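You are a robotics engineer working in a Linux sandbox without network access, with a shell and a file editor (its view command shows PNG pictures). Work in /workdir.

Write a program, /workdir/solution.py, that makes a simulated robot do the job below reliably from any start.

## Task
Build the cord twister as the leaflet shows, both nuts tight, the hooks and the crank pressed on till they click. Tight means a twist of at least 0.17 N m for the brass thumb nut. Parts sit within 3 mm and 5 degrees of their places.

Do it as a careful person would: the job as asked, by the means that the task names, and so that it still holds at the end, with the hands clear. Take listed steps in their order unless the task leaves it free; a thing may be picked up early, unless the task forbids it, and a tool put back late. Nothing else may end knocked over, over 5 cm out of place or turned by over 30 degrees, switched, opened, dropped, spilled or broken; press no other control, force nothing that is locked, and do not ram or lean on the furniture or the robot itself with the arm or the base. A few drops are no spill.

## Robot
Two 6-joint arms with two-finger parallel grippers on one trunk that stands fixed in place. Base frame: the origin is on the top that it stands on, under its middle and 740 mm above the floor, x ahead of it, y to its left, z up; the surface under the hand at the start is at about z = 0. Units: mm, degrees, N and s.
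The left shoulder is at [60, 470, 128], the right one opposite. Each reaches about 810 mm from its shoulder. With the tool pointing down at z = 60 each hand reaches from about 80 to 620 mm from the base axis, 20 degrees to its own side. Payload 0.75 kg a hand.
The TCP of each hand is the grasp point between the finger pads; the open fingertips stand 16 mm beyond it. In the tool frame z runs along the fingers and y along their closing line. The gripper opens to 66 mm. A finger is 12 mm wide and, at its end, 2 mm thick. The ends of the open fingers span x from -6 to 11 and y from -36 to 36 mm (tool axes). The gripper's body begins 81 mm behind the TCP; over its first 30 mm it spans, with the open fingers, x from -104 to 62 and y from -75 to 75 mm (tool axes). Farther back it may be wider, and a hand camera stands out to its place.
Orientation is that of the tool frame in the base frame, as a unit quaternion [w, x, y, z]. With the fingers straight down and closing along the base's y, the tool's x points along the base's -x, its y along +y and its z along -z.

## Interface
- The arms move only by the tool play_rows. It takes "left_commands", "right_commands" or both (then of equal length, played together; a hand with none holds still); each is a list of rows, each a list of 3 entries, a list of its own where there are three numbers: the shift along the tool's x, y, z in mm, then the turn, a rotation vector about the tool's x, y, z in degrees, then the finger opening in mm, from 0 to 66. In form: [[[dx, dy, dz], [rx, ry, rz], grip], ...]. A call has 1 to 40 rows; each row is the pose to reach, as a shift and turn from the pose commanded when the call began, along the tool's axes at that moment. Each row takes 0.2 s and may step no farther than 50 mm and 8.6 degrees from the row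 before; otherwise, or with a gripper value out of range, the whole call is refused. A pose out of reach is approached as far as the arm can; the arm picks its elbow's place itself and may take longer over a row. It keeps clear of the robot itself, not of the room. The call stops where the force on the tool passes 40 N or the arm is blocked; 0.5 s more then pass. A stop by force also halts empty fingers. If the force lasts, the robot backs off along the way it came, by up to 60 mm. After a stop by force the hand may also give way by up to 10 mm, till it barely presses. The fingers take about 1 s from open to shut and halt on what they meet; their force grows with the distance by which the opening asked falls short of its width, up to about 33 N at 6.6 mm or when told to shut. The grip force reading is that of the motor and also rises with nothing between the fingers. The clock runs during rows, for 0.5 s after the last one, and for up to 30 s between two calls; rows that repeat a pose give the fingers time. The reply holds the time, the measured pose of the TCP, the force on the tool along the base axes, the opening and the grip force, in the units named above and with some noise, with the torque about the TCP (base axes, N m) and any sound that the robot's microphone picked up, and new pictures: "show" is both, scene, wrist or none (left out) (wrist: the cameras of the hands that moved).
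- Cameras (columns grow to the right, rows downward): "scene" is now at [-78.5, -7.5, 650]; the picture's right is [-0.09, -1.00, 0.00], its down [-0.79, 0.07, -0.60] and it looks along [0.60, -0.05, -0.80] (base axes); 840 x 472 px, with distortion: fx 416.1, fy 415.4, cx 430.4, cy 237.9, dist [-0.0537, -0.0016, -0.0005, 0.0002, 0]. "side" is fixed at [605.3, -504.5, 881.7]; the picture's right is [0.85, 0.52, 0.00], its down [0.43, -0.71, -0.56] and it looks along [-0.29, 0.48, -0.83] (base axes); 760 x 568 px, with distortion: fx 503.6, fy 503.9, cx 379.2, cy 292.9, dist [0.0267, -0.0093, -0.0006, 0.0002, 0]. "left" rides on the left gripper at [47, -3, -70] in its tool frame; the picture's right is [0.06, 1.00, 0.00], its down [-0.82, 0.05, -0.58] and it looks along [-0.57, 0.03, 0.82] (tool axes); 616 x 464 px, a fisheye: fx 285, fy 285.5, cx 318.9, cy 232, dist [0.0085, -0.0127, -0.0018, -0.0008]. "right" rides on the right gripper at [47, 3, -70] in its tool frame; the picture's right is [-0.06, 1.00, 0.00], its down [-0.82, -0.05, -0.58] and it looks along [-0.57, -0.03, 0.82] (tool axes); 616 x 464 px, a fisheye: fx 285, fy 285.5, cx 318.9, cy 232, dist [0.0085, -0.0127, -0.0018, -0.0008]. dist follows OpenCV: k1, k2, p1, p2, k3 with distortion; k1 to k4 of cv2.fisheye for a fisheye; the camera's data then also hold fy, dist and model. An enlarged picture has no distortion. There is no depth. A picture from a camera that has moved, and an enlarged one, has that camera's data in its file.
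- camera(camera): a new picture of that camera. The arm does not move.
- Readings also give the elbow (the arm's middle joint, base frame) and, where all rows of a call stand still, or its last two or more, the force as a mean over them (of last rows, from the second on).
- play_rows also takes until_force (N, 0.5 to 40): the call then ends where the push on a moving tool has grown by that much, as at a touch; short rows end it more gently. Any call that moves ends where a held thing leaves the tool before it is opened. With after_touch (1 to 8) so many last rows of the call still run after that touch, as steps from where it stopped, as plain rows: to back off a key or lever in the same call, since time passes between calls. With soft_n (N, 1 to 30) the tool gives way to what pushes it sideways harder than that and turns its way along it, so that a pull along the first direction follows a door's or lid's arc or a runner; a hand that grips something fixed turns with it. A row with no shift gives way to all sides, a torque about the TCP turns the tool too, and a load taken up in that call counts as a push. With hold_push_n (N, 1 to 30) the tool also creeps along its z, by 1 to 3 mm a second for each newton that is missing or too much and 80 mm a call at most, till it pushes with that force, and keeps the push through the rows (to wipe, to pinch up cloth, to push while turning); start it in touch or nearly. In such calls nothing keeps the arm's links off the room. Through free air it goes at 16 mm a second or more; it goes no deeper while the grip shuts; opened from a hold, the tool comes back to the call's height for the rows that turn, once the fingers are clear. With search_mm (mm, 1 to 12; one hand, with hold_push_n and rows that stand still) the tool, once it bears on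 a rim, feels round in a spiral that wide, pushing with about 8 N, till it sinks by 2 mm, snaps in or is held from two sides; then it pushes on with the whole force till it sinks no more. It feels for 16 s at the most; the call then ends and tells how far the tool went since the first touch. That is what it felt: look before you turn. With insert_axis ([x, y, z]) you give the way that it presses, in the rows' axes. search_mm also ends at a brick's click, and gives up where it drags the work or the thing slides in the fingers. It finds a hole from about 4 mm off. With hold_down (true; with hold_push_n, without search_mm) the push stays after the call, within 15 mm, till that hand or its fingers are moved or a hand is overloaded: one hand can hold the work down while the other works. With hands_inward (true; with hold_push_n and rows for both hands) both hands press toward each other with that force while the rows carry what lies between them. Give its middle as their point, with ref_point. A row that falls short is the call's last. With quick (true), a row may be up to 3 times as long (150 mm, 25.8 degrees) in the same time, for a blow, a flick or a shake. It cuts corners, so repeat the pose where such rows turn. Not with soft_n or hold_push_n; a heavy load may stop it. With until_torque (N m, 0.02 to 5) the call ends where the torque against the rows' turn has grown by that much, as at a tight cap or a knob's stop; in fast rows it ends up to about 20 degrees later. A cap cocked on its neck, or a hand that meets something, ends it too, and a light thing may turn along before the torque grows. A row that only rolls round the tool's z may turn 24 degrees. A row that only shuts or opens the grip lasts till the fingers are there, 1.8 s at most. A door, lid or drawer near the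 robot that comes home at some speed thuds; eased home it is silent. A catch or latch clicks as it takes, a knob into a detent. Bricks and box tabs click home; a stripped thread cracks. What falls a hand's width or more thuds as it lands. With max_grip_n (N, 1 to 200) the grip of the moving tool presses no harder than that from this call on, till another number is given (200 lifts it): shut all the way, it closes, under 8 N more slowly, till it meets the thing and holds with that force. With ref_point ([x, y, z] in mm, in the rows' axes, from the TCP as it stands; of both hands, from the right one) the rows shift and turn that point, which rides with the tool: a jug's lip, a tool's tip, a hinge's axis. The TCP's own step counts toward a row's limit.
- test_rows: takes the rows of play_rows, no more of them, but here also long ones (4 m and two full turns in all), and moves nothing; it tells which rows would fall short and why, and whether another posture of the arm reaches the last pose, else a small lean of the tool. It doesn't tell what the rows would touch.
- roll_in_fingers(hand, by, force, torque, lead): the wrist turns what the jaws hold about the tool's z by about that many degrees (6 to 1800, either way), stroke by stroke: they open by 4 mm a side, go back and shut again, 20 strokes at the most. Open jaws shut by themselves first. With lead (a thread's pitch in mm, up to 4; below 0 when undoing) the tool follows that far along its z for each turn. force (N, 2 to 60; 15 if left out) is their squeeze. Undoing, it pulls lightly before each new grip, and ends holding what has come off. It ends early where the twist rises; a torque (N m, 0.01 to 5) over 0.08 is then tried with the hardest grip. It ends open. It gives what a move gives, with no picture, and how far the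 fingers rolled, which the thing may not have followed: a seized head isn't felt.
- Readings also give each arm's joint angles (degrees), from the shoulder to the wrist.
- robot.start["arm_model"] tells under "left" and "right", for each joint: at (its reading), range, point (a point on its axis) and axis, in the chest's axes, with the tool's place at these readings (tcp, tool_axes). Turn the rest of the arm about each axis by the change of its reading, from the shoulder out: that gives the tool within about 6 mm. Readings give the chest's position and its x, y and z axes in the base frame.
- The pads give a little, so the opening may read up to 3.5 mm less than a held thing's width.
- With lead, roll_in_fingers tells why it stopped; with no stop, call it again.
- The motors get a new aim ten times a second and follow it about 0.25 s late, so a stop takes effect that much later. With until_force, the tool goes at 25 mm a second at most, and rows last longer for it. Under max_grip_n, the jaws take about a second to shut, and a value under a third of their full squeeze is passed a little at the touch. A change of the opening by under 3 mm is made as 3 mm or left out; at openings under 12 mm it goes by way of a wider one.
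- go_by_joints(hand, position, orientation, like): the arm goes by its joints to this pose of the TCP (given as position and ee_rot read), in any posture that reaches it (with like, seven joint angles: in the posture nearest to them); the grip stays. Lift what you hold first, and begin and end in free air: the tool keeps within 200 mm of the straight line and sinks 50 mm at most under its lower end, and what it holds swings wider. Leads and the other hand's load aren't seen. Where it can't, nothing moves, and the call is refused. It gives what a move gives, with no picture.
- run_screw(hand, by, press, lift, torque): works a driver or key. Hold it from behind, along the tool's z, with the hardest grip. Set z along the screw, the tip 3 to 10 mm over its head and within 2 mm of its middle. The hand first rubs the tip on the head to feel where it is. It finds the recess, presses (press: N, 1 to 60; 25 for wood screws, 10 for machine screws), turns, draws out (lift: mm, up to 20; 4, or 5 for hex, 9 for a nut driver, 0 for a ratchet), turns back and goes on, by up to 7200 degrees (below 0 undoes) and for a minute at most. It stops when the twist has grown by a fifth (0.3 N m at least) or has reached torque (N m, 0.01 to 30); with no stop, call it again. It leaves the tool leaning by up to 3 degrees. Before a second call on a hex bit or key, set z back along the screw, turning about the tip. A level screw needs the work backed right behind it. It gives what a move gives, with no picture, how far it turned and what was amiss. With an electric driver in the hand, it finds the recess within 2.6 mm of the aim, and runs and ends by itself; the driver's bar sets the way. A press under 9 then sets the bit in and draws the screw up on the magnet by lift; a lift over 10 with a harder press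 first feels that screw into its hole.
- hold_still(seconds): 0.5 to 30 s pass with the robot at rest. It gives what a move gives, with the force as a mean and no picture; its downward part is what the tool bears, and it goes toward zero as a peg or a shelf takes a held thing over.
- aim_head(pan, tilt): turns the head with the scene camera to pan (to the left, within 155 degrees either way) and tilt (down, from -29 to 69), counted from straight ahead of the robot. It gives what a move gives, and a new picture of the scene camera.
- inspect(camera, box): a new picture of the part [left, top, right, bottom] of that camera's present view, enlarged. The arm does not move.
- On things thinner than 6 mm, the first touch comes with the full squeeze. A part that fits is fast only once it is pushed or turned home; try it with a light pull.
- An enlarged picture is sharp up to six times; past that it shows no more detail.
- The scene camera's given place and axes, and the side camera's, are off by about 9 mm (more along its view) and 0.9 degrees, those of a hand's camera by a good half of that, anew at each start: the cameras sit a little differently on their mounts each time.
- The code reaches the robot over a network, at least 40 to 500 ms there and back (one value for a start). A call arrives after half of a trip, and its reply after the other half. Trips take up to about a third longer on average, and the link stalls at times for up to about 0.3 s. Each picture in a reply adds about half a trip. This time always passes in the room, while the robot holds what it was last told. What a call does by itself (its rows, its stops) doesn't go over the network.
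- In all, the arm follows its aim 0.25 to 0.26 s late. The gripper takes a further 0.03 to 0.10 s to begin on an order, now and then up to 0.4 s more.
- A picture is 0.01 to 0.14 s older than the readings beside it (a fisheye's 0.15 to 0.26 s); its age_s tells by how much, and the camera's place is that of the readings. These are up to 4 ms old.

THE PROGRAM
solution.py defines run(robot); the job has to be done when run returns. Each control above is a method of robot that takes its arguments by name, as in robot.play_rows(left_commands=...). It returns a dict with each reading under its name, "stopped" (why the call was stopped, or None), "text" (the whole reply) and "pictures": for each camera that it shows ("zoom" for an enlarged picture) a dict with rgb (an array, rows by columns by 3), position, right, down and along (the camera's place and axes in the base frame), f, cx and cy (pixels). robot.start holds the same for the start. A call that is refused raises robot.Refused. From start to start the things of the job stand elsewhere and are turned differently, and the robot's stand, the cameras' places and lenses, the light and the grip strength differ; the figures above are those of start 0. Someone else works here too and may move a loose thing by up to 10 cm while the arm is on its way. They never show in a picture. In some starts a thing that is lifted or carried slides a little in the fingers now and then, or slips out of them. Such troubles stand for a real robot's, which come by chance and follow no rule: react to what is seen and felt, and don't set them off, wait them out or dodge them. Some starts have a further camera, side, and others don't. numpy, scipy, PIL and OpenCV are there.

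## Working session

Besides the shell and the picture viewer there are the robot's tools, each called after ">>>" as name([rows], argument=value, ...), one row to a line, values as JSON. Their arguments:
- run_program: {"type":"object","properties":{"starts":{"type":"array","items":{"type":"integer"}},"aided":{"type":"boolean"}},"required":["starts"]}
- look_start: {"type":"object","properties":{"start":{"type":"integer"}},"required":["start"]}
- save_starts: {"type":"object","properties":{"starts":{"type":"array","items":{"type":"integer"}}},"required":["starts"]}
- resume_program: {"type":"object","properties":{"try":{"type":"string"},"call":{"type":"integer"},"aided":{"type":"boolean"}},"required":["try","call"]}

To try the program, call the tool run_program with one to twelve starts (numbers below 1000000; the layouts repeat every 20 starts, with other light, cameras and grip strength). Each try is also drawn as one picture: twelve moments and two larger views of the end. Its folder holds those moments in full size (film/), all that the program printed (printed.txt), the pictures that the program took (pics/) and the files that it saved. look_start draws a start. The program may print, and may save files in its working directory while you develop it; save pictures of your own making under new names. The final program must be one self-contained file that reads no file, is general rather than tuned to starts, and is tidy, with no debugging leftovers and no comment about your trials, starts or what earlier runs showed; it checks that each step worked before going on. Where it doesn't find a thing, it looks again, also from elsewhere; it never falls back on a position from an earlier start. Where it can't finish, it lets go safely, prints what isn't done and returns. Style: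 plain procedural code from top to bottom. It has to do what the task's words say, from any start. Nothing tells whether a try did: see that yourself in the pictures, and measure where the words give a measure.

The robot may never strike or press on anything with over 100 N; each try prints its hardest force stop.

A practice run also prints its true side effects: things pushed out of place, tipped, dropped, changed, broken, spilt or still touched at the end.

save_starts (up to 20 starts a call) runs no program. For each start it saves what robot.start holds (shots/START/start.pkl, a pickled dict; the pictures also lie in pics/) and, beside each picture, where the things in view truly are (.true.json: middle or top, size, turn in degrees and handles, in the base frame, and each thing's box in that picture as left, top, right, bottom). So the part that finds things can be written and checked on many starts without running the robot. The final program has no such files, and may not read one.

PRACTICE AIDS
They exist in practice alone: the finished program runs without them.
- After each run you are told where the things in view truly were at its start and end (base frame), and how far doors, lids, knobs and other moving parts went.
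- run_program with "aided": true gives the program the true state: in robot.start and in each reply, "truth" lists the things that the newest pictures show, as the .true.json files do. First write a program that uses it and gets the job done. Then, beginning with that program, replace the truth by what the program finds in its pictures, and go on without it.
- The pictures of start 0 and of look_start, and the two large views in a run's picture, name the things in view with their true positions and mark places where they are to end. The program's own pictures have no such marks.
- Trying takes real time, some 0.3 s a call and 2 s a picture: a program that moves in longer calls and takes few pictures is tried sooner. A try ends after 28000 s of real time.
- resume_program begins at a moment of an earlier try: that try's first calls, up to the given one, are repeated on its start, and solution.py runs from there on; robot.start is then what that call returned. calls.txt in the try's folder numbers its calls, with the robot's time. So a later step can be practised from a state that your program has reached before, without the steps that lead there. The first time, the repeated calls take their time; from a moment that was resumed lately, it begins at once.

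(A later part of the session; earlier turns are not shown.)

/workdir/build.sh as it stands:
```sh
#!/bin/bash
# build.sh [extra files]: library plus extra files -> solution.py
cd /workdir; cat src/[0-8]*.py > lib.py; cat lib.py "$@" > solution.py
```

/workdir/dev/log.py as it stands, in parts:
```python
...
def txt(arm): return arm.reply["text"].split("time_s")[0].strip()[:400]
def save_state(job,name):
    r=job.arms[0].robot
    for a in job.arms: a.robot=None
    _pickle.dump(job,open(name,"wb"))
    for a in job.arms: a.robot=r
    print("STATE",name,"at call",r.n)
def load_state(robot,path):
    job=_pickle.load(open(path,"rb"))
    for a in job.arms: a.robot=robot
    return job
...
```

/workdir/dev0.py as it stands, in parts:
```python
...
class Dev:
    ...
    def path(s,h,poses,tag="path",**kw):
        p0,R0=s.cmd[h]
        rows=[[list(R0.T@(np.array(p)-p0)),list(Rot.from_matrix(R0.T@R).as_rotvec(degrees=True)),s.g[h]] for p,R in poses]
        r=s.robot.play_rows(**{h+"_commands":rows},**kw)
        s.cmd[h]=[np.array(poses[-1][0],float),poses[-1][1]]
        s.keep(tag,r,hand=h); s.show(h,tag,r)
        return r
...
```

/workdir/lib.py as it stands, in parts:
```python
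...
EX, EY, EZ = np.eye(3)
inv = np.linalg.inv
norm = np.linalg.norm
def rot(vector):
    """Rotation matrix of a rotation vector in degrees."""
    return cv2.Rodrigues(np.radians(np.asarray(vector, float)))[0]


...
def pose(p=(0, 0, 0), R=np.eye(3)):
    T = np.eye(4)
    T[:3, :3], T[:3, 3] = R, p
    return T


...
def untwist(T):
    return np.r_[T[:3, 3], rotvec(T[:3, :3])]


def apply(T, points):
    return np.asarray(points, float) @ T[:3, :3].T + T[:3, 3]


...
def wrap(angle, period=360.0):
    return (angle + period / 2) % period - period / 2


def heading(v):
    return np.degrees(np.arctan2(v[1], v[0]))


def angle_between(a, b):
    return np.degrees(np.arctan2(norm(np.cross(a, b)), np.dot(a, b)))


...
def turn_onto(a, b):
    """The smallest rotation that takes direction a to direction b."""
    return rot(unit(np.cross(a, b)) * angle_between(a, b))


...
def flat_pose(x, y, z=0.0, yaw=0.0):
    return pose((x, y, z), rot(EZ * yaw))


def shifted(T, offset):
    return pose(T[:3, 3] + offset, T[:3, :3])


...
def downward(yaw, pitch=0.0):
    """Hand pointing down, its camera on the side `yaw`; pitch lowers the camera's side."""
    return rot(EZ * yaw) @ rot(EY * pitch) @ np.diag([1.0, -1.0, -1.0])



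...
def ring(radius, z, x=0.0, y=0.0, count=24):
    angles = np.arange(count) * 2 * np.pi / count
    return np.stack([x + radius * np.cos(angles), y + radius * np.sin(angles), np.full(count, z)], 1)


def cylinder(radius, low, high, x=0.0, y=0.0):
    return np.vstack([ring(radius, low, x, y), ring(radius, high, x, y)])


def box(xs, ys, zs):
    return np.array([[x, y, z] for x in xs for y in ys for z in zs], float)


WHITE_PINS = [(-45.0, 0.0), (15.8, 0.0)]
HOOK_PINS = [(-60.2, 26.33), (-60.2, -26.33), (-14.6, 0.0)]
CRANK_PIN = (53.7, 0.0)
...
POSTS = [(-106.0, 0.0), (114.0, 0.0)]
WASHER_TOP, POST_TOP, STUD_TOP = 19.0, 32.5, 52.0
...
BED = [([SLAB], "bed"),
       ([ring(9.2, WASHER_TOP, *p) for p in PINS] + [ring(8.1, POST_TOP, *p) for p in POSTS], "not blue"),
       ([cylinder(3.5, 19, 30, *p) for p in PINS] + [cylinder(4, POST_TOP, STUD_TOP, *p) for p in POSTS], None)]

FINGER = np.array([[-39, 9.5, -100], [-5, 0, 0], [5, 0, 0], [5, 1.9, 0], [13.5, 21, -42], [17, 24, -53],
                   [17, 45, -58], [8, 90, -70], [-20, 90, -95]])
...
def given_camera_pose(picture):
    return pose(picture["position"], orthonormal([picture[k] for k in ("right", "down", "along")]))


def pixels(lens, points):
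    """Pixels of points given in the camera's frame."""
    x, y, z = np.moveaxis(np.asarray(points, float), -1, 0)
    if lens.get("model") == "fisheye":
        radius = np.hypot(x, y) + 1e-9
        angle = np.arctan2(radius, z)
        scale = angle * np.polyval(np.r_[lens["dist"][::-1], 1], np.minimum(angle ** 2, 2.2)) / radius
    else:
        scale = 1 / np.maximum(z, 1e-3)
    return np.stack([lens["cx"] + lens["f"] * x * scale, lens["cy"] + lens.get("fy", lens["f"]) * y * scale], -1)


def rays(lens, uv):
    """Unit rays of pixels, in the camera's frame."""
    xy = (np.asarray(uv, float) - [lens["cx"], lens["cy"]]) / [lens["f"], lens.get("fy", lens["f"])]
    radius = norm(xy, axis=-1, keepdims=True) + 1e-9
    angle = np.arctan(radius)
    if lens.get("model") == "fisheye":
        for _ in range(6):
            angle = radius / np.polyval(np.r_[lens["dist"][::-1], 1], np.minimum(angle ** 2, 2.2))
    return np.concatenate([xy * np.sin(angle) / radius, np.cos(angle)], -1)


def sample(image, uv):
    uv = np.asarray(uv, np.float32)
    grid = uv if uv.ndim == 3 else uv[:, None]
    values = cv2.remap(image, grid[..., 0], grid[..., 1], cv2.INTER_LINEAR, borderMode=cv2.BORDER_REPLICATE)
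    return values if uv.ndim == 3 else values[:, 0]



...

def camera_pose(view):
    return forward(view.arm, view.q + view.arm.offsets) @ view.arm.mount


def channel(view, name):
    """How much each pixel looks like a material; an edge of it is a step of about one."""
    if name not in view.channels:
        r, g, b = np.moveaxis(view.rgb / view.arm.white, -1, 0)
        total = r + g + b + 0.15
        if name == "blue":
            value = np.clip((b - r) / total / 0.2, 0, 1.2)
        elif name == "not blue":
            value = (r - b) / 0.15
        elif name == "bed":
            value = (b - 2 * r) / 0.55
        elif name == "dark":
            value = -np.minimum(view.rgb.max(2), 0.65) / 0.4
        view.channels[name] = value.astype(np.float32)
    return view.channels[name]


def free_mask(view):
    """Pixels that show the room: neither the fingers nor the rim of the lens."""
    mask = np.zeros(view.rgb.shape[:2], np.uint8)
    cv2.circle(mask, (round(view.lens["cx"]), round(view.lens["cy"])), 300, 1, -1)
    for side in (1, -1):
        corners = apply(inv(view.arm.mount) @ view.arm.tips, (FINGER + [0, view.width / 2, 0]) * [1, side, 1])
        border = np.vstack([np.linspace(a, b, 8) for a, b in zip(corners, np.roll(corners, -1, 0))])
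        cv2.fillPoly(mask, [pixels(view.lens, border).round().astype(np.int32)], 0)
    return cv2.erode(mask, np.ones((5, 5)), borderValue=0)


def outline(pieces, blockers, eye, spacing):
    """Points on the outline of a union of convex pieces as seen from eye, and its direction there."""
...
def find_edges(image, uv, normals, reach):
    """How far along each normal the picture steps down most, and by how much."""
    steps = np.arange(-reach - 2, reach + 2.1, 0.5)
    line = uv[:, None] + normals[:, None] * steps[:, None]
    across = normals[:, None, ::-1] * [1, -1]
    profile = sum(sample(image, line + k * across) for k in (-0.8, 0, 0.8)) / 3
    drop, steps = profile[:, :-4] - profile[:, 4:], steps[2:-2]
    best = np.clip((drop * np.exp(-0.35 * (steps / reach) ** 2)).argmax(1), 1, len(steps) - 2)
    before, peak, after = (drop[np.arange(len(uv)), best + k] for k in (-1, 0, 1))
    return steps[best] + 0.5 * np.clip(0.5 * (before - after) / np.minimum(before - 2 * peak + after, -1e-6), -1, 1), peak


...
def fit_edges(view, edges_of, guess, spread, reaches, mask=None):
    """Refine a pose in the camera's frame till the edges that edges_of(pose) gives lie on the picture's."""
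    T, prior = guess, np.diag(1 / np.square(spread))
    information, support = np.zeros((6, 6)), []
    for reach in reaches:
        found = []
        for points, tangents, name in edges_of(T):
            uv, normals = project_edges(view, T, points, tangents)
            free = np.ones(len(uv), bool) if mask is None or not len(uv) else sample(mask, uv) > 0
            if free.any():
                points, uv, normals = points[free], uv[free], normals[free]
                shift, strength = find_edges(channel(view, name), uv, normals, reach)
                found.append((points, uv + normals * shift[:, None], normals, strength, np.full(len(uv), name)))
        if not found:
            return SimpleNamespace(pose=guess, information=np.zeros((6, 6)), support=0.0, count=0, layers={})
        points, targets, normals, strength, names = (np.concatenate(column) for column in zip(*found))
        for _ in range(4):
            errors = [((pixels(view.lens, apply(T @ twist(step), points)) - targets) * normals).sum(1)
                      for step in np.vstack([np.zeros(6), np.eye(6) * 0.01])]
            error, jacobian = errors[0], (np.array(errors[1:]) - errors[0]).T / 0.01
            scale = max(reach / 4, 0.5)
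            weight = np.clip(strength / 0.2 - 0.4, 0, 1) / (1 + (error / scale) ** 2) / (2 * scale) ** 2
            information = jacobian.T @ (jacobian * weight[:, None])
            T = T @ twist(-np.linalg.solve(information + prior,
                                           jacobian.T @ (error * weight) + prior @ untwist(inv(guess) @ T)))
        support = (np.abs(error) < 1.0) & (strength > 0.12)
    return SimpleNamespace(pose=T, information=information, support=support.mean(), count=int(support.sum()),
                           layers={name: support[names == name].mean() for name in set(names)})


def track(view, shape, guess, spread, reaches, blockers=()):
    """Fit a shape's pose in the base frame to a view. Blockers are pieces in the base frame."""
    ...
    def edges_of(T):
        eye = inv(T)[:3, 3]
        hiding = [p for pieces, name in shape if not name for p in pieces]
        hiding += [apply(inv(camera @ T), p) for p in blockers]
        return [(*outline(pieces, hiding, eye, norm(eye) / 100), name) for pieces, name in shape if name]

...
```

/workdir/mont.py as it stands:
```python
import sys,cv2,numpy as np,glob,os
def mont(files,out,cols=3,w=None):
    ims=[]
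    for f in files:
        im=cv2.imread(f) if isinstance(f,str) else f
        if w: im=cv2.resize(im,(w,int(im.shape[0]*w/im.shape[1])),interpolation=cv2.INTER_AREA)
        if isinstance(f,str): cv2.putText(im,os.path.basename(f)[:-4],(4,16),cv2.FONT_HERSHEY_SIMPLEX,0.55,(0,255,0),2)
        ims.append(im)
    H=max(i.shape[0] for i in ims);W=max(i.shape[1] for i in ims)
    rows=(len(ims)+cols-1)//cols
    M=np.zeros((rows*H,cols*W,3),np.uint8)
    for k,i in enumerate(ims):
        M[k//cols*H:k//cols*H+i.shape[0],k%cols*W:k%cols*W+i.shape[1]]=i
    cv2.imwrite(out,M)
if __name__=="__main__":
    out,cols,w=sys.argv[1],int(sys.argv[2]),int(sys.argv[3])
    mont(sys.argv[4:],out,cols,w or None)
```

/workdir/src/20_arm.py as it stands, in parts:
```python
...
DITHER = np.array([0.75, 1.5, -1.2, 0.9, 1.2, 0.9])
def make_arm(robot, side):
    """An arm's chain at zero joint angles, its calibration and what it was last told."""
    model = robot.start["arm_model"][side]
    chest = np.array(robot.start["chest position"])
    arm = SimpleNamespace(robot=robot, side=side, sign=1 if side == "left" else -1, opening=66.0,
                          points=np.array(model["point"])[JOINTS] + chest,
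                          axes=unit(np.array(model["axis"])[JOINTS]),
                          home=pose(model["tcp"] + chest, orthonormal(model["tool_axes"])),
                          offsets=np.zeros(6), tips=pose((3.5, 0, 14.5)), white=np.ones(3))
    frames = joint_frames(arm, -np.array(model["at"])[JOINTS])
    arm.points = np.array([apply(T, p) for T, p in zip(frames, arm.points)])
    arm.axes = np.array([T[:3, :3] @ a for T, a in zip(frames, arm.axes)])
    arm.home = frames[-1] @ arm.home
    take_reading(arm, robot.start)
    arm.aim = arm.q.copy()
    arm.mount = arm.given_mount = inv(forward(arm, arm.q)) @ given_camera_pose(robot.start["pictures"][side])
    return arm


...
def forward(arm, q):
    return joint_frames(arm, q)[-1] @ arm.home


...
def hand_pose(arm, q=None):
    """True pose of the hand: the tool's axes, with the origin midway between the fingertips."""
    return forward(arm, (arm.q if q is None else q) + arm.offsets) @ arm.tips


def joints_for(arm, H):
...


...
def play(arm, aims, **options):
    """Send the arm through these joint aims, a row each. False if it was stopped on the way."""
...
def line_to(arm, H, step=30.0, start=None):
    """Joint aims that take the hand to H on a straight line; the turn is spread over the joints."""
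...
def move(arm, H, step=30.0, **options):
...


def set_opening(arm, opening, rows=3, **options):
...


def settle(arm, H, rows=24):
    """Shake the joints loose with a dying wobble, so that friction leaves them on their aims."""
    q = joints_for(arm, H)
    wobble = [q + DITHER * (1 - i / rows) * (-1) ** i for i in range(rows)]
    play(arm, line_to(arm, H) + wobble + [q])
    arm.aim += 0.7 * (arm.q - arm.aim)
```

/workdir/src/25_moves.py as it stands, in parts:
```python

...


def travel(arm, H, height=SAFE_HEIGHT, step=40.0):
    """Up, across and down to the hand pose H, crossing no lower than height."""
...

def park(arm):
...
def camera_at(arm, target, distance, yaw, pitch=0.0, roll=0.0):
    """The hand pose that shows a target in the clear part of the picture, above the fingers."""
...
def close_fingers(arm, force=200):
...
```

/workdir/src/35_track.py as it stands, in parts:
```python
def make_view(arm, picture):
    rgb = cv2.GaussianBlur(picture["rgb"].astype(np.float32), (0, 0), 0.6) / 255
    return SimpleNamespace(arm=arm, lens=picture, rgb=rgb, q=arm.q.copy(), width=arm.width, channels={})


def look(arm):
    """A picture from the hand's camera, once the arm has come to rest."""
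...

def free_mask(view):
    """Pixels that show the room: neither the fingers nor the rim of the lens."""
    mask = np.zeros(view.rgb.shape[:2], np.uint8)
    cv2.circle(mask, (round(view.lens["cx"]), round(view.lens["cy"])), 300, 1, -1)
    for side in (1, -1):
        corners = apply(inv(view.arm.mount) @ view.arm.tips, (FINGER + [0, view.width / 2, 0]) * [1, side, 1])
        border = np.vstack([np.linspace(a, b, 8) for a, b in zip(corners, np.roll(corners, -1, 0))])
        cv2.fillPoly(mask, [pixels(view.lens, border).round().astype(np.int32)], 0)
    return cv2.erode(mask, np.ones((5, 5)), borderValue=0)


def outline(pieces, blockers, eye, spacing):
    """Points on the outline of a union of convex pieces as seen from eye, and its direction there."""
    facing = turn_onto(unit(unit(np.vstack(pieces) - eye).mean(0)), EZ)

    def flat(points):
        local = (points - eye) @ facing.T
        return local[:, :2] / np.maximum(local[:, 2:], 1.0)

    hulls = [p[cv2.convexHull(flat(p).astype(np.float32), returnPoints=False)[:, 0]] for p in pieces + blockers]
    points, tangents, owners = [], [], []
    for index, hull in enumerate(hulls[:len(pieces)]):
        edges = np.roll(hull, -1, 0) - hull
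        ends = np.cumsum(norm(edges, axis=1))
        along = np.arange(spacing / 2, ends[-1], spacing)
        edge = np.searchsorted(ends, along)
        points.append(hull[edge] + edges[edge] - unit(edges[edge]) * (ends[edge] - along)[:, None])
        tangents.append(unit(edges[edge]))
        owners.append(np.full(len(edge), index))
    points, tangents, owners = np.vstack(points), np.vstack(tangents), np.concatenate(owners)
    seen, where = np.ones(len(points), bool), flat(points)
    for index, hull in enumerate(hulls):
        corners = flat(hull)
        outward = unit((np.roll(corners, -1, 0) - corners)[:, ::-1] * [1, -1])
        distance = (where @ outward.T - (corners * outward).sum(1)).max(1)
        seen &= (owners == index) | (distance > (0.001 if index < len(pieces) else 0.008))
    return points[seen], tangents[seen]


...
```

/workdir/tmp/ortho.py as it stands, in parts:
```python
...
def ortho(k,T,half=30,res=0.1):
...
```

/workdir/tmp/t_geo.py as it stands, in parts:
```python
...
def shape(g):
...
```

View /workdir/tmp/a.png

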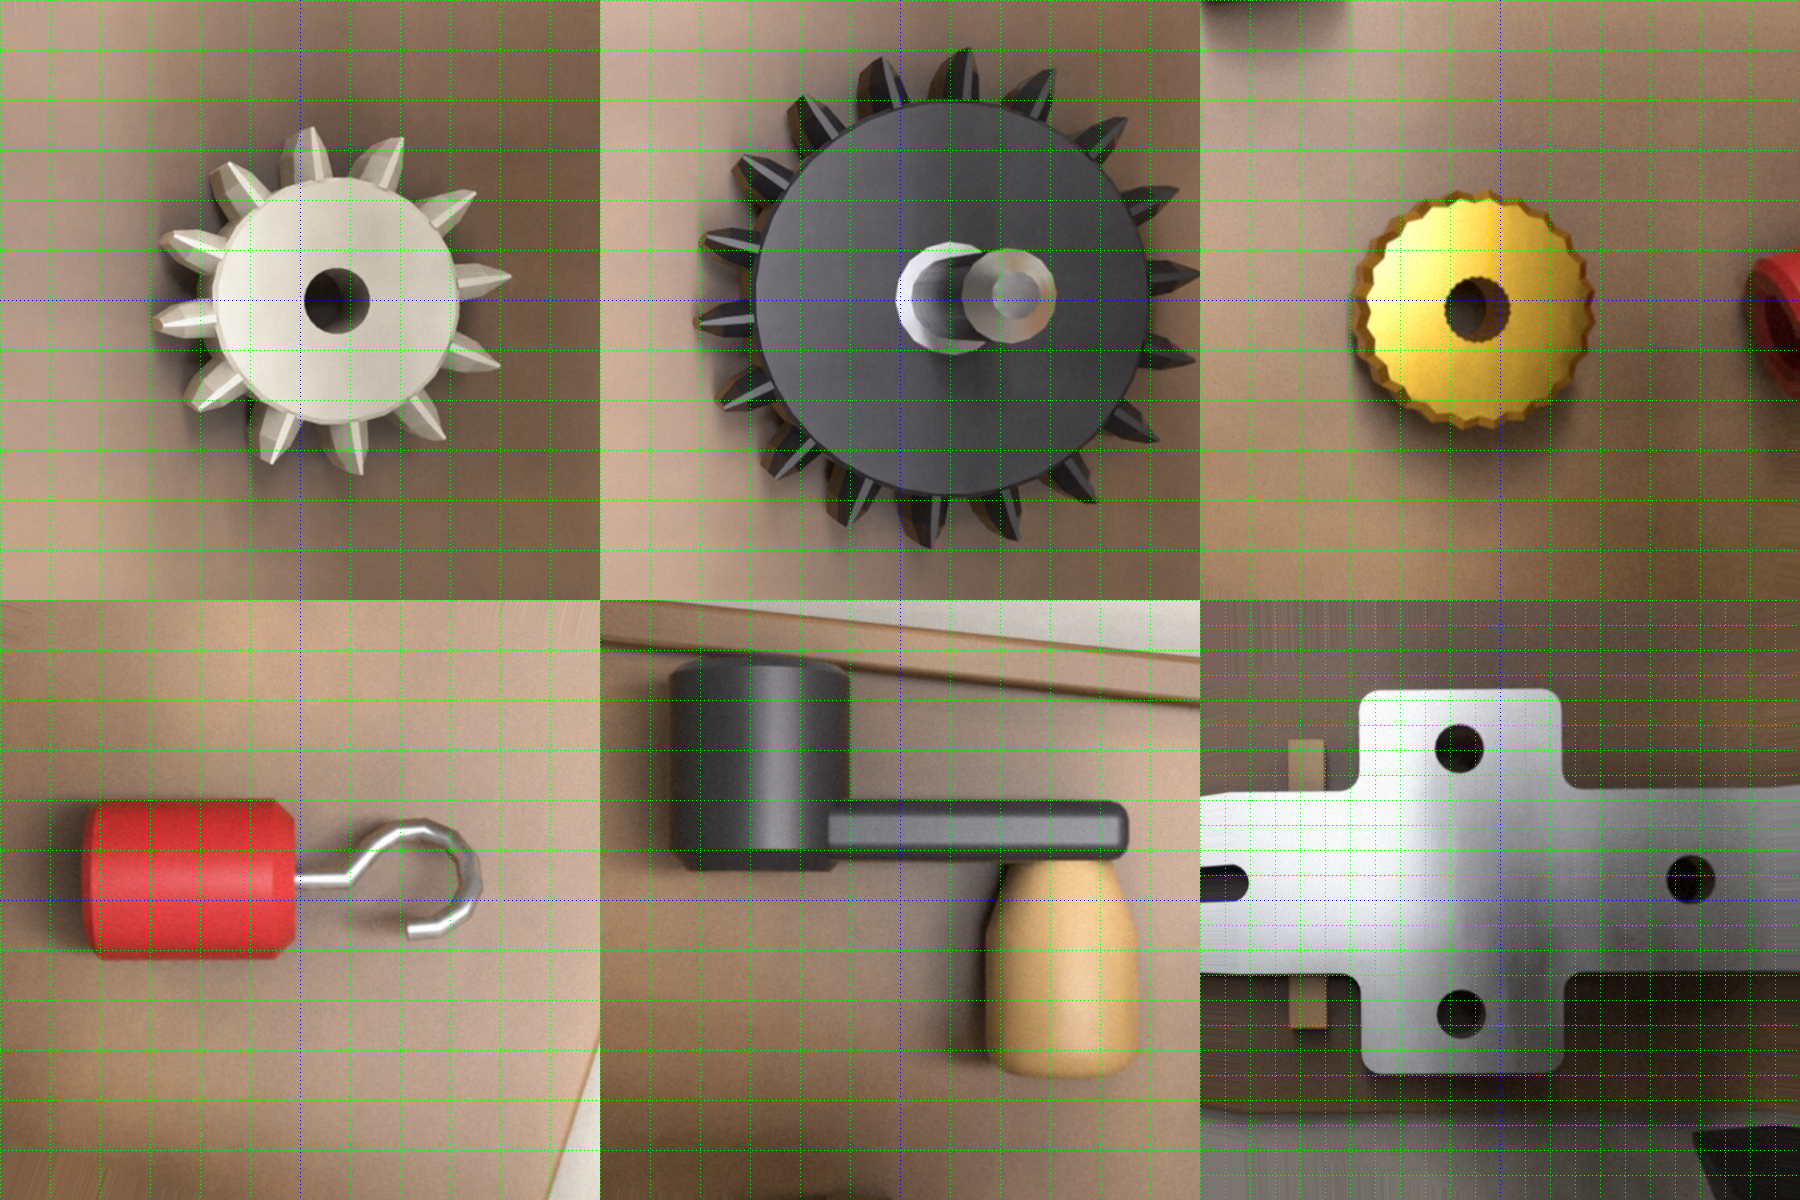

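```bash
cd /workdir
python3 - <<'EOF'
p='src/15_shapes.py'; s=open(p).read()
s=s.replace('''WHITE_PINS =''','''def lathe(profile, x=0.0, y=0.0):
    return np.vstack([ring(radius, z, x, y) for radius, z in profile])


def gear(teeth):
    hub = 1.25 * teeth - 2.9
    tooth = np.vstack([box((hub - 1, hub + 2.2), (-1.7, 1.7), (2, 10)), box((hub - 1, hub + 5.2), (-0.3, 0.3), (0, 12))])
    return [cylinder(hub, 0, 12)] + [tooth @ rot(EZ * 360 * k / teeth).T for k in range(teeth)]


WHITE_PINS =''').replace('''FINGER = ''','''SHAFT = lathe([(4, 12), (4, 32), (2, 34)])
HOLES = [ring(4.75, 6, *p) for p in HOOK_PINS + [CRANK_PIN, POSTS[0]]] + [ring(3.7, 6, *POSTS[1])]
KNOB = lathe([(5, 20), (7.5, 27), (7.5, 39), (5.5, 41.5)], 30)
SHAPES = {
    "white gear": [(gear(12), "any"), ([ring(3.25, 12)], "dark")],
    "orange gear": [(gear(12), "orange"), ([SHAFT], None)],
    "black gear": [(gear(18), "dark"), ([SHAFT], None)],
    "plate": [([box((-118, 126), (-18.1, 18.1), (0, 6)), box((-80.3, -40.1), (-38.3, 38.3), (0, 6))], "any"),
              (HOLES, "any")],
    "nut": [([lathe([(10.8, 0), (11.8, 1), (11.8, 13), (10.8, 14)])], "brass"), ([ring(3.3, 14)], "dark")],
    "hook": [([lathe([(7, 0), (8, 1), (8, 19), (6, 21)])], "red"), ([cylinder(1.2, 21, 27)], None)],
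    "crank": [([lathe([(8, 0), (9, 1), (9, 19), (7, 21)]), box((5, 36.8), (-6.5, 6.5), (14, 20))], "dark"),
              ([KNOB], None)],
}

FINGER = ''',1)
open(p,'w').write(s)
p='src/30_cam.py'; s=open(p).read()
s=s.replace("    x, y, z = np.moveaxis(np.asarray(points, float), -1, 0)","    x, y, z = np.moveaxis(points @ lens.get(\"turn\", np.eye(3)), -1, 0)")
s=s.replace("    return np.concatenate([xy * np.sin(angle) / radius, np.cos(angle)], -1)","    return np.concatenate([xy * np.sin(angle) / radius, np.cos(angle)], -1) @ lens.get(\"turn\", np.eye(3)).T")
s=s.replace("    grid = uv if uv.ndim == 3","    grid = uv if uv.ndim == 3")
open(p,'w').write(s)
p='src/35_track.py'; s=open(p).read()
s=s.replace('''def camera_pose(view):''','''def enlarged(view, picture):
    """An enlarged picture as a view of its own, at half size, in the frame of the view that it is from."""
    turn = given_camera_pose(view.lens)[:3, :3].T @ given_camera_pose(picture)[:3, :3]
    lens = dict(f=picture["f"] / 2, cx=picture["cx"] / 2 - 0.25, cy=picture["cy"] / 2 - 0.25, turn=turn)
    rgb = cv2.resize(picture["rgb"].astype(np.float32) / 255, None, fx=0.5, fy=0.5, interpolation=cv2.INTER_AREA)
    return SimpleNamespace(arm=view.arm, lens=lens, rgb=rgb, q=view.q, width=view.width, channels={})


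def zoom(view, point, size):
    """A closer view of what lies within size / 2 of a point; the arm must not have moved since the view."""
    local = apply(inv(camera_pose(view)), point)
    half = np.clip(size / 2 / norm(local) * view.lens["f"], 55, 200)
    height, width = view.rgb.shape[:2]
    u, v = np.clip(pixels(view.lens, local), half, [width - 1 - half, height - 1 - half])
    reply = view.arm.robot.inspect(camera=view.arm.side, box=[int(u - half), int(v - half), int(u + half), int(v + half)])
    return enlarged(view, reply["pictures"]["zoom"])


def camera_pose(view):''')
s=s.replace('''        elif name == "dark":''','''        elif name in ("orange", "red"):
            value = (r - 0.8 * g - 0.9 * b) / 0.4 if name == "orange" else (r - 1.45 * g) / 0.55
        elif name == "brass":
            value = (g - 1.7 * b) / 0.4
        elif name == "any":
            value = view.rgb / 0.35
        elif name == "dark":''')
s=s.replace('''    cv2.circle(mask, (round(view.lens["cx"]), round(view.lens["cy"])), 300, 1, -1)
    for side in (1, -1):
        corners = apply(inv(view.arm.mount) @ view.arm.tips, (FINGER + [0, view.width / 2, 0]) * [1, side, 1])
        border = np.vstack([np.linspace(a, b, 8) for a, b in zip(corners, np.roll(corners, -1, 0))])
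        cv2.fillPoly(mask, [pixels(view.lens, border).round().astype(np.int32)], 0)
    return cv2.erode(mask, np.ones((5, 5)), borderValue=0)''','''    cv2.circle(mask, (round(view.lens["cx"]), round(view.lens["cy"])), 300, 1, -1)
    for side in (1, -1):
        corners = apply(view.arm.fingers.pose, (FINGER + [0, view.width / 2, 0]) * [1, side, 1])
        border = np.vstack([np.linspace(a, b, 8) for a, b in zip(corners, np.roll(corners, -1, 0))])
        cv2.fillPoly(mask, [np.clip(pixels(view.lens, border), -9000, 9000).round().astype(np.int32)], 0)
    return cv2.erode(mask, np.ones((7, 7)), borderValue=0)''')
s=s.replace('''    drop, steps = profile[:, :-4] - profile[:, 4:], steps[2:-2]
''','''    drop, steps = profile[:, :-4] - profile[:, 4:], steps[2:-2]
    drop = norm(drop, axis=2) if drop.ndim == 3 else drop
''')
s=s.replace('''    information, support = np.zeros((6, 6)), []
    for reach in reaches:
''','''    magnification = view.lens["f"] / 285
    for reach in np.array(reaches) * magnification:
''').replace("support = (np.abs(error) < 1.0) &","support = (np.abs(error) < max(1.0, 0.7 * magnification)) &")
s=s.replace("norm(eye) / 100)","norm(eye) * 3 / view.lens[\"f\"])")
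open(p,'w').write(s)
EOF
./build.sh; cat > dbg.py <<'EOF'
from lib import *
from mont import mont
np.set_printoptions(precision=2,suppress=True,linewidth=200)
def draw(view,shape,T,scale=1,col=(0,255,0),im=None):
    if im is None: im=cv2.resize((np.clip(view.rgb,0,1)[...,::-1]*255).astype(np.uint8),None,fx=scale,fy=scale,interpolation=cv2.INTER_CUBIC)
    C=inv(camera_pose(view))@T; eye=inv(C)[:3,3]; hid=[p for ps,n in shape if not n for p in ps]; m=free_mask(view)
    for ps,n in shape:
        if not n: continue
        P,_=outline(ps,hid,eye,norm(eye)*3/view.lens["f"])
        if not len(P): continue
        uv=pixels(view.lens,apply(C,P)); ok=sample(m,uv)>0
        for p in uv[ok]: cv2.circle(im,tuple(((p+.5)*scale-.5).round().astype(int)),0 if scale<1.5 else 1,col,-1)
    return im
def tilt(T): return round(angle_between(T[:3,2],EZ),1)
EOF
cat > tmp/t_parts.py <<'EOF'
import sys,pickle,time; sys.path.insert(0,'.')
from dbg import *
job=pickle.load(open("runs/011_start0/s1.pkl","rb")); C=pickle.load(open("runs/011_start0/close.pkl","rb"))
ims=[]
lying=lambda p,yaw,roll,c:pose(p,rot(EZ*yaw)@rot(EY*90)@rot(EZ*roll))@pose(-np.array(c))
for k,name,Ts in [(k,n,[flat_pose(*C[k][1][:2]+d,6,a) for a in np.arange(0,per,per/4)]) for k,n,per,d in ((0,"white gear",30,[3,0]),(1,"white gear",30,[3,0]),(2,"orange gear",30,[3,0]),(3,"orange gear",30,[3,0]),(4,"black gear",20,[3,0]),(6,"nut",1,0),(7,"nut",1,0))]+[(k,"hook",[lying(C[k][1],103,0,(0,0,20))]) for k in (8,9,10)]+[(k,"crank",[lying(C[k][1],1,90,(14,0,20))]) for k in (13,14,15,16)]+[(17,"plate",[flat_pose(333,-373,14,-5.5)])]:
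    n,p,ai,v,z=C[k]; v.arm=job.arms[ai]; v.channels={}; zv=enlarged(v,z); t=time.time()
    f=max((track(v,SHAPES[name],T,(3,3,3,5,5,8),(6,4,3,2)) for T in Ts),key=lambda f:f.support)
    g=track(zv,SHAPES[name],f.pose,(2,2,4,5,5,5),(3,2,1.2,1))
    print(k,name,"%.2f"%f.support,f.pose[:3,3],tilt(f.pose),"| %.2f"%g.support,g.pose[:3,3],tilt(g.pose),np.sqrt(np.diag(inv(g.information+1e-4*np.eye(6))))[:5],round(time.time()-t,2))
    ims.append(draw(zv,SHAPES[name],g.pose,1.2))
mont(ims,"tmp/a.png",5)
EOF
python3 tmp/t_parts.py
```

```text
0 white gear 0.81 [317.85 223.36   5.92] 8.4 | 0.85 [317.54 223.68   8.46] 9.6 [0.07 0.07 0.4  0.43 0.47] 0.14
1 white gear 0.78 [316.13 222.21   8.02] 1.0 | 0.96 [315.68 222.38   8.38] 0.8 [0.33 0.06 0.26 0.39 0.46] 0.11
2 orange gear 0.92 [419.99 282.36   8.89] 0.7 | 0.99 [419.89 282.69   9.23] 0.3 [0.07 0.05 0.3  0.36 0.45] 0.09
3 orange gear 0.99 [420.08 282.46   7.95] 1.2 | 0.98 [419.   282.62   9.09] 1.1 [0.37 0.12 0.32 0.54 0.96] 0.09
4 black gear 0.87 [312.7  357.88   7.73] 3.1 | 0.94 [312.36 358.16   8.94] 0.3 [0.05 0.05 0.18 0.37 0.37] 0.13
6 nut 0.87 [ 331.91 -270.71    6.98] 4.4 | 1.00 [ 331.54 -270.68    6.99] 1.0 [0.55 0.44 0.94 2.08 1.95] 0.09
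7 nut 0.71 [ 333.39 -270.44    4.14] 1.1 | 1.00 [ 329.61 -270.1     7.81] 0.6 [0.52 0.11 0.41 0.59 0.6 ] 0.09
8 hook 1.00 [ 312.63 -237.93    8.9 ] 92.3 | 1.00 [ 313.22 -237.5     8.13] 89.7 [2.4  0.18 0.17 0.5  2.04] 0.02
9 hook 0.98 [ 316.41 -235.72   10.38] 91.5 | 1.00 [ 316.72 -235.23   10.68] 90.1 [0.57 0.65 0.11 1.11 1.06] 0.02
10 hook 1.00 [ 313.98 -239.29   12.61] 88.5 | 0.98 [ 313.52 -237.02   14.61] 86.7 [0.35 0.08 0.62 0.36 1.55] 0.02
13 crank 0.86 [ 208.94 -265.09   10.77] 88.5 | 1.00 [ 209.42 -264.65   11.11] 89.9 [0.44 6.81 0.16 1.32 0.39] 0.04
14 crank 0.84 [ 212.31 -263.89   12.51] 92.7 | 0.87 [ 212.42 -263.9    12.96] 92.0 [0.9  6.58 7.91 5.06 4.22] 0.04
15 crank 0.43 [ 209.63 -263.44   13.36] 90.6 | 0.62 [ 212.91 -263.74   13.2 ] 88.6 [72.67 63.66  4.66  2.05  1.95] 0.04
16 crank 0.73 [ 209.23 -266.73   12.68] 91.3 | 0.78 [ 209.75 -267.47   12.75] 91.3 [0.94 0.99 0.09 0.79 0.74] 0.05
17 plate 0.87 [ 329.16 -374.16   15.85] 0.8 | 0.88 [ 329.49 -373.83   15.4 ] 0.8 [0.05 0.07 0.4  0.47 0.4 ] 0.05
```

View /workdir/tmp/a.png

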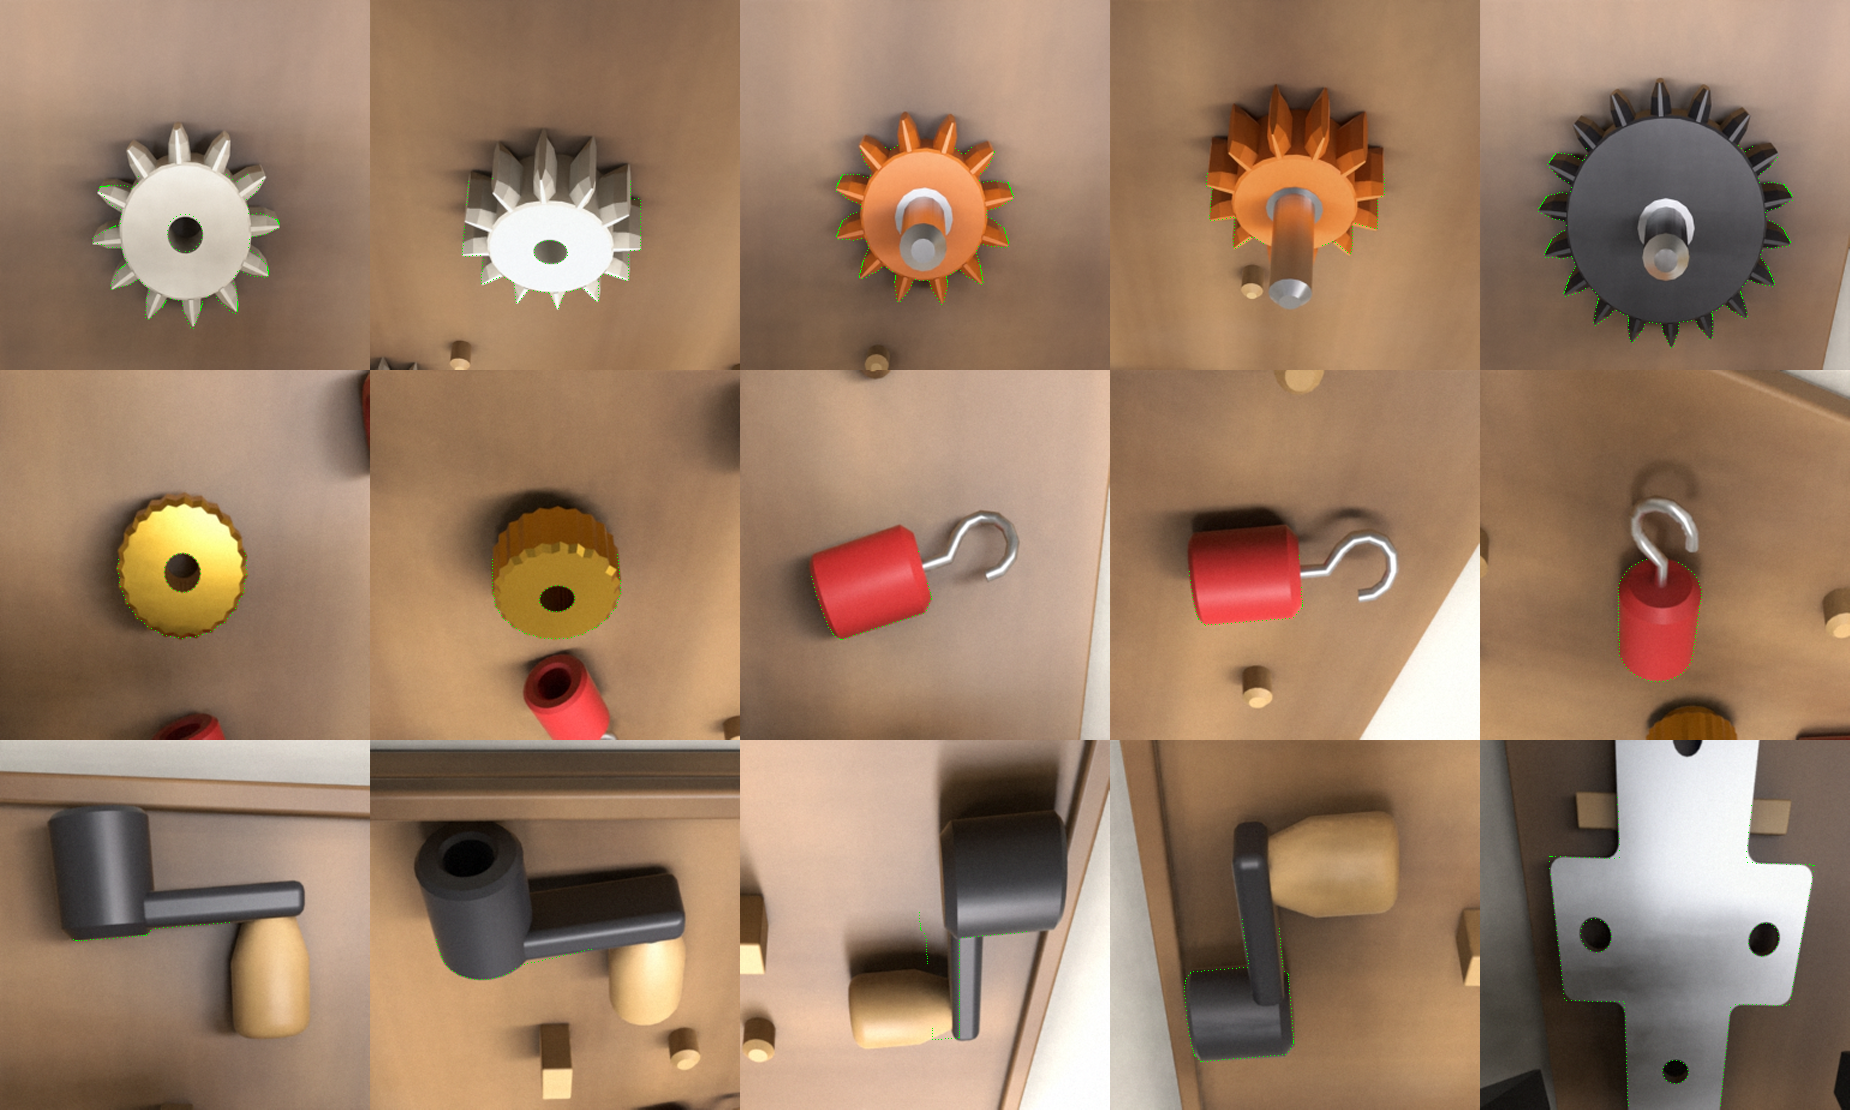

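```bash
cd /workdir && python3 - <<'EOF'
p='src/35_track.py'; s=open(p).read()
s=s.replace('''    return SimpleNamespace(arm=arm, lens=picture, rgb=rgb, q=arm.q.copy(), width=arm.width, channels={})''',
'''    return SimpleNamespace(arm=arm, lens=picture, rgb=rgb, q=arm.q.copy(), width=arm.width, channels={}, mask=None)''')
s=s.replace('''    return SimpleNamespace(arm=view.arm, lens=lens, rgb=rgb, q=view.q, width=view.width, channels={})''',
'''    grid = np.stack(np.meshgrid(np.arange(rgb.shape[1]), np.arange(rgb.shape[0])), -1)
    mask = sample(free_mask(view), pixels(view.lens, rays(lens, grid)))
    mask = cv2.erode(mask, np.ones((5, 5)), borderValue=0)
    return SimpleNamespace(arm=view.arm, lens=lens, rgb=rgb, q=view.q, channels={}, mask=mask)''')
a=s.index("def free_mask"); b=s.index("def outline")
s=s[:a]+'''def free_mask(view):
    """Pixels that show the room: neither the fingers nor the rim of the lens."""
    if view.mask is None:
        mask = np.zeros(view.rgb.shape[:2], np.uint8)
        cv2.circle(mask, (round(view.lens["cx"]), round(view.lens["cy"])), 300, 1, -1)
        for side in (1, -1):
            corners = apply(view.arm.fingers.pose, (FINGER + [0, view.width / 2, 0]) * [1, side, 1])
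            border = np.vstack([np.linspace(a, b, 8) for a, b in zip(corners, np.roll(corners, -1, 0))])
            cv2.fillPoly(mask, [pixels(view.lens, border).round().astype(np.int32)], 0)
        view.mask = cv2.erode(mask, np.ones((5, 5)), borderValue=0)
    return view.mask


'''+s[b:]
open(p,'w').write(s)
p='src/20_arm.py'; s=open(p).read()
s=s[:s.index("def settle(")].rstrip()+"\n\n"
s=s.replace("white=np.ones(3))","droop=np.zeros(6), white=np.ones(3))")
open(p,'w').write(s)
EOF
cat >> src/25_moves.py <<'EOF'

def at_height(arm, q, height):
    """These joint angles with the shoulder alone turned so that the hand is at a height."""
    q, step = np.array(q), np.eye(6)[1]
    for _ in range(3):
        here = hand_pose(arm, q)[2, 3]
        q += step * (height - here) / (hand_pose(arm, q + step)[2, 3] - here)
    return q


def line_up(arm, H, gap, tolerance=0.7, points=((0, 0, 0),)):
    """Hover a gap above H, so that lowering the shoulder alone brings the hand's points onto it.

    Friction leaves each joint somewhere near its aim; a dying wobble shakes them loose.
    """
    hover = at_height(arm, joints_for(arm, H), H[2, 3] + gap)
    for attempt in range(5):
        centre = hover - arm.droop
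        rows = 24 if attempt < 3 else 32
        wobble = [centre + DITHER * (1 - i / rows) * (-1) ** i for i in range(rows)]
        if not play(arm, line_to(arm, hand_pose(arm, centre)) + wobble + [centre]):
            return np.inf
        arm.droop += 0.5 * (arm.q - hover)
        landing = hand_pose(arm, at_height(arm, arm.q, H[2, 3]))
        miss = norm((apply(landing, points) - apply(H, points))[:, :2], axis=1).max()
        if miss < tolerance:
            break
    return miss


def lower(arm, height, step=3.0, **options):
    """Lower the hand's aim to a height by the shoulder alone; friction keeps the other joints as they are."""
    goal = arm.aim + at_height(arm, arm.q, height) - arm.q
    count = int(abs(hand_pose(arm)[2, 3] - height) / step) + 1
    return play(arm, list(np.linspace(arm.aim, goal, count + 1)[1:]), **options)


def press(arm, force, rows=10, **options):
    """Creep straight down till the hand pushes with a force."""
    axis = -forward(arm, arm.q + arm.offsets)[2, :3]
    return play(arm, [arm.aim] * rows, hold_push_n=force, insert_axis=axis.tolist(), **options)

EOF
cat >> dev/log.py <<'EOF'
def P(arm,label,H=None):
    h=hand_pose(arm); print(label,"z%.1f"%h[2,3],"" if H is None else "d%s"%(h[:3,3]-H[:3,3]),"F",arm.force,"w",arm.width,txt(arm))
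EOF
cat > dev/t4.py <<'EOF'
def main(robot):
    job=load_state(robot,"/workdir/runs/011_start0/s1.pkl")
    for a in job.arms: a.droop=np.zeros(6)
    arm=job.arms[0]; park(job.arms[1])
    for name,p,pin,pitch in (("white gear",(316,222,8),WHITE_PINS[0],0),("white gear",(391,180,8),WHITE_PINS[1],10),("orange gear",(420,282,8),HOOK_PINS[2],0)):
        shape=SHAPES[name]; white=name[0]=="w"
        set_opening(arm,52 if white else 24)
        travel(arm,camera_at(arm,np.array(p),150,180,20),80); v=look(arm)
        f=max((track(v,shape,flat_pose(*p,a),(3,3,3,2,2,8),(6,4,3,2)) for a in (0,8,15,22)),key=lambda f:f.support)
        f=track(zoom(v,apply(f.pose,[0,0,8]),60),shape,f.pose,(2,2,4,3,3,5),(3,2,1.2,1)); T=f.pose
        print(name,"%.2f"%f.support,T[:3,3],angle_between(T[:3,2],EZ))
        yaw=180+wrap(heading(T[:,0])+15-180,30)
        H=pose(apply(T,[0,0,0 if white else 12]),downward(yaw,pitch))
        print("miss",line_up(arm,H,25 if white else 32)); P(arm,"hover",H)
        lower(arm,H[2,3]-9); P(arm,"low",H)
        close_fingers(arm); P(arm,"shut",H)
        held=inv(hand_pose(arm))@T
        G=job.bed@pose((*pin,WASHER_TOP)); H=pose(apply(G,[0,0,0 if white else 12]),downward(125,pitch))
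        travel(arm,shifted(H,EZ*40),90); v=look(arm)
        b=track(v,BED,job.bed,(2,2,2,.3,.3,1),(4,3,2),[apply(hand_pose(arm)@held,cylinder(19,0,12))]); print("bed %.2f"%b.support,b.count,untwist(inv(job.bed)@b.pose))
        f=track(zoom(v,apply(hand_pose(arm)@held,[0,0,6]),50),shape,hand_pose(arm)@held,(2,2,2,4,4,5),(8,5,3,2,1.2,1))
        new=inv(hand_pose(arm))@f.pose; print("held %.2f"%f.support,untwist(inv(held)@new),new[:3,3]); held=new
        T=f.pose; goal=pose(apply(b.pose,[*pin,29]),turn_onto(T[:3,2],EZ)@T[:3,:3]); H=goal@inv(held)
        print("miss",line_up(arm,H,12)); P(arm,"hover",H)
        lower(arm,H[2,3]-7); P(arm,"low",H)
        press(arm,6); P(arm,"press",H)
        v=look(arm)
        set_opening(arm,arm.width+10); P(arm,"open",H)
        move(arm,shifted(hand_pose(arm),EZ*50)); look(arm)
    save_state(job,"s1.pkl")
EOF
./build.sh dev/log.py dev/t4.py
```

```text
(no output)
```

>>> resume_program(try="011_start0", call=160, aided=true)

```text
start 0: the program ran to its end; ended at 491 s after 86 calls; force stops 0; side effects: none; picture: runs/012_start0/film.png
truly, at the start (base frame, mm): cord twister bed middle [339.0, -14.0, 26.0], turned -25.0 degrees; plain white gear middle [384.0, 183.0, 12.0], turned -176.0 degrees; plain white gear middle [309.0, 225.0, 12.0], turned 8.0 degrees; orange hook gear middle [427.0, 367.0, 23.0], turned -110.0 degrees; orange hook gear middle [442.0, 144.0, 20.0], turned -16.0 degrees; orange hook gear middle [413.0, 285.0, 23.0], turned -134.0 degrees; large black gear middle [304.0, 360.0, 23.0], turned 26.0 degrees; cover plate middle [333.0, -371.0, 17.0], turned -5.0 degrees; brass thumb nut middle [410.0, -314.0, 13.0], turned 80.0 degrees; brass thumb nut middle [330.0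, -268.0, 13.0], turned -156.0 degrees; red hook middle [306.0, -214.0, 14.0], turned -167.0 degrees; red hook middle [415.0, -196.0, 14.0], turned 34.0 degrees; red hook middle [381.0, -264.0, 14.0], turned 108.0 degrees; black crank middle [229.0, -248.0, 14.0], turned 91.0 degrees; parts board middle [339.0, -302.0, 10.0], turned -95.0 degrees; leaflet middle [617.0, -117.0, 133.0], turned -87.0 degrees
truly, at the end (base frame, mm): cord twister bed middle [339.0, -14.0, 26.0], turned -25.0 degrees; plain white gear middle [353.0, -21.0, 24.0], turned 145.0 degrees; plain white gear middle [298.0, 5.0, 24.0], turned -38.0 degrees; orange hook gear middle [427.0, 363.0, 23.0], turned -110.0 degrees; orange hook gear middle [443.0, 140.0, 20.0], turned -16.0 degrees; orange hook gear middle [325.0, -8.0, 35.0], turned -176.0 degrees; large black gear middle [310.0, 282.0, 23.0], turned 27.0 degrees; cover plate middle [333.0, -371.0, 17.0], turned -5.0 degrees; brass thumb nut middle [410.0, -314.0, 13.0], turned 80.0 degrees; brass thumb nut middle [330.0, -268.0, 13.0], turned -156.0 degrees; red hook middle [306.0, -214.0, 14.0], turned -167.0 degrees; red hook middle [415.0, -196.0, 14.0], turned 34.0 degrees; red hook middle [381.0, -264.0, 14.0], turned 108.0 degrees; black crank middle [229.0, -248.0, 14.0], turned 91.0 degrees; parts board middle [339.0, -302.0, 10.0], turned -95.0 degrees; leaflet middle [617.0, -117.0, 133.0], turned -87.0 degrees
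white gear 0.88 [316.  222.7   7.8] 0.9724846637667998
miss 0.404773001730012
hover z32.8 d[ 5.  -5.  24.9] F [-1.6  1.4 -0.4] w 52.0 
low z8.2 d[ 0.2 -0.6  0.4] F [-5.6  4.  15.5] w 52.0 
shut z8.3 d[ 1.5 -1.   0.5] F [-4.7  3.5 15.3] w 32.2 
bed 0.81 298 [ 0.2  0.2  0.4  0.1  0.1 -0. ]
held 0.84 [ 0.2 -0.7  0.6  0.3  0.2  0.1] [ 1.2  0.2 -0. ]
miss 0.5428664200228493
hover z41.6 d[ 0.8 -1.4 12.2] F [ 2.3 -3.2 -1.1] w 32.2 
low z31.3 d[-0.2 -0.3  1.9] F [-2.9  5.7  1.5] w 32.2 
press z20.1 d[-0.  -0.5 -9.3] F [1.7 0.3 9.5] w 32.2 
open z20.0 d[-0.6  0.9 -9.4] F [-3.8  7.1 -1.1] w 42.1 
white gear 0.92 [390.6 180.2   8.5] 1.20445752769767
miss 1.8886452224738162
hover z32.6 d[ 5.5 -5.4 24.1] F [ 4.8 -4.7 -2.1] w 52.2 
low z9.5 d[ 1.1 -1.2  0.9] F [-5.1  4.4 10.1] w 52.2 
shut z9.3 d[4.2 2.8 0.8] F [-4.3  6.  10.9] w 32.2 
bed 0.87 320 [-0.3 -0.1  0.6  0.3  0.1 -0. ]
held 0.20 [-0.2  0.6  1.   2.1 -0.2  2.6] [ 3.8 -3.  -0.9]
miss 2.0250026369179057
hover z42.9 d[-0.9 -1.9 13.5] F [ 5.4 -8.6  1.3] w 32.2 
low z31.0 d[-2.4  0.1  1.5] F [-7.2 11.2  1.6] w 32.2 
press z30.3 d[-2.9 -0.5  0.9] F [-1.   0.4  6.2] w 32.2 
open z30.3 d[-2.6 -0.4  0.8] F [ 0.3  0.2 -0.5] w 42.3 
orange gear 0.88 [420.6 278.9   9. ] 1.66214231468006
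miss 0.616640223864416
hover z52.3 d[ 6.1 -3.8 31.3] F [ 4.4 -2.4 -0.3] w 24.4 
low z20.5 d[ 1.1 -0.8 -0.5] F [-6.8  2.2  7.9] w 24.4 
shut z20.8 d[ 1.8  0.1 -0.2] F [-1.6  1.4  8.2] w 6.4 
bed 0.75 233 [-0.3  0.1  0.5  0.2 -0.   0.1]
held 0.95 [ 1.6 -0.   0.3 -1.1 -4.1  1.2] [ 0.6  0.3 11.6]
miss 0.35301741548694915
hover z58.3 d[ 0.9 -2.3 17.2] F [ 1.  -1.2  0.1] w 6.4 
low z44.2 d[-0.1 -1.7  3.2] F [-5.6  6.8  2.8] w 6.4 
press z43.4 d[-0.7 -1.9  2.4] F [ 1.  -2.1  8.6] w 6.4 
open z42.9 d[-3.1 -3.7  1.9] F [-1.5  1.2  8.4] w 16.6 
STATE s1.pkl at call 86
```

```bash
cd /workdir && ls runs/012_start0/pics/*.png | wc -l; python3 mont.py tmp/a.png 6 330 $(ls runs/012_start0/pics/*.png | tail -18)
```

```text
19
```

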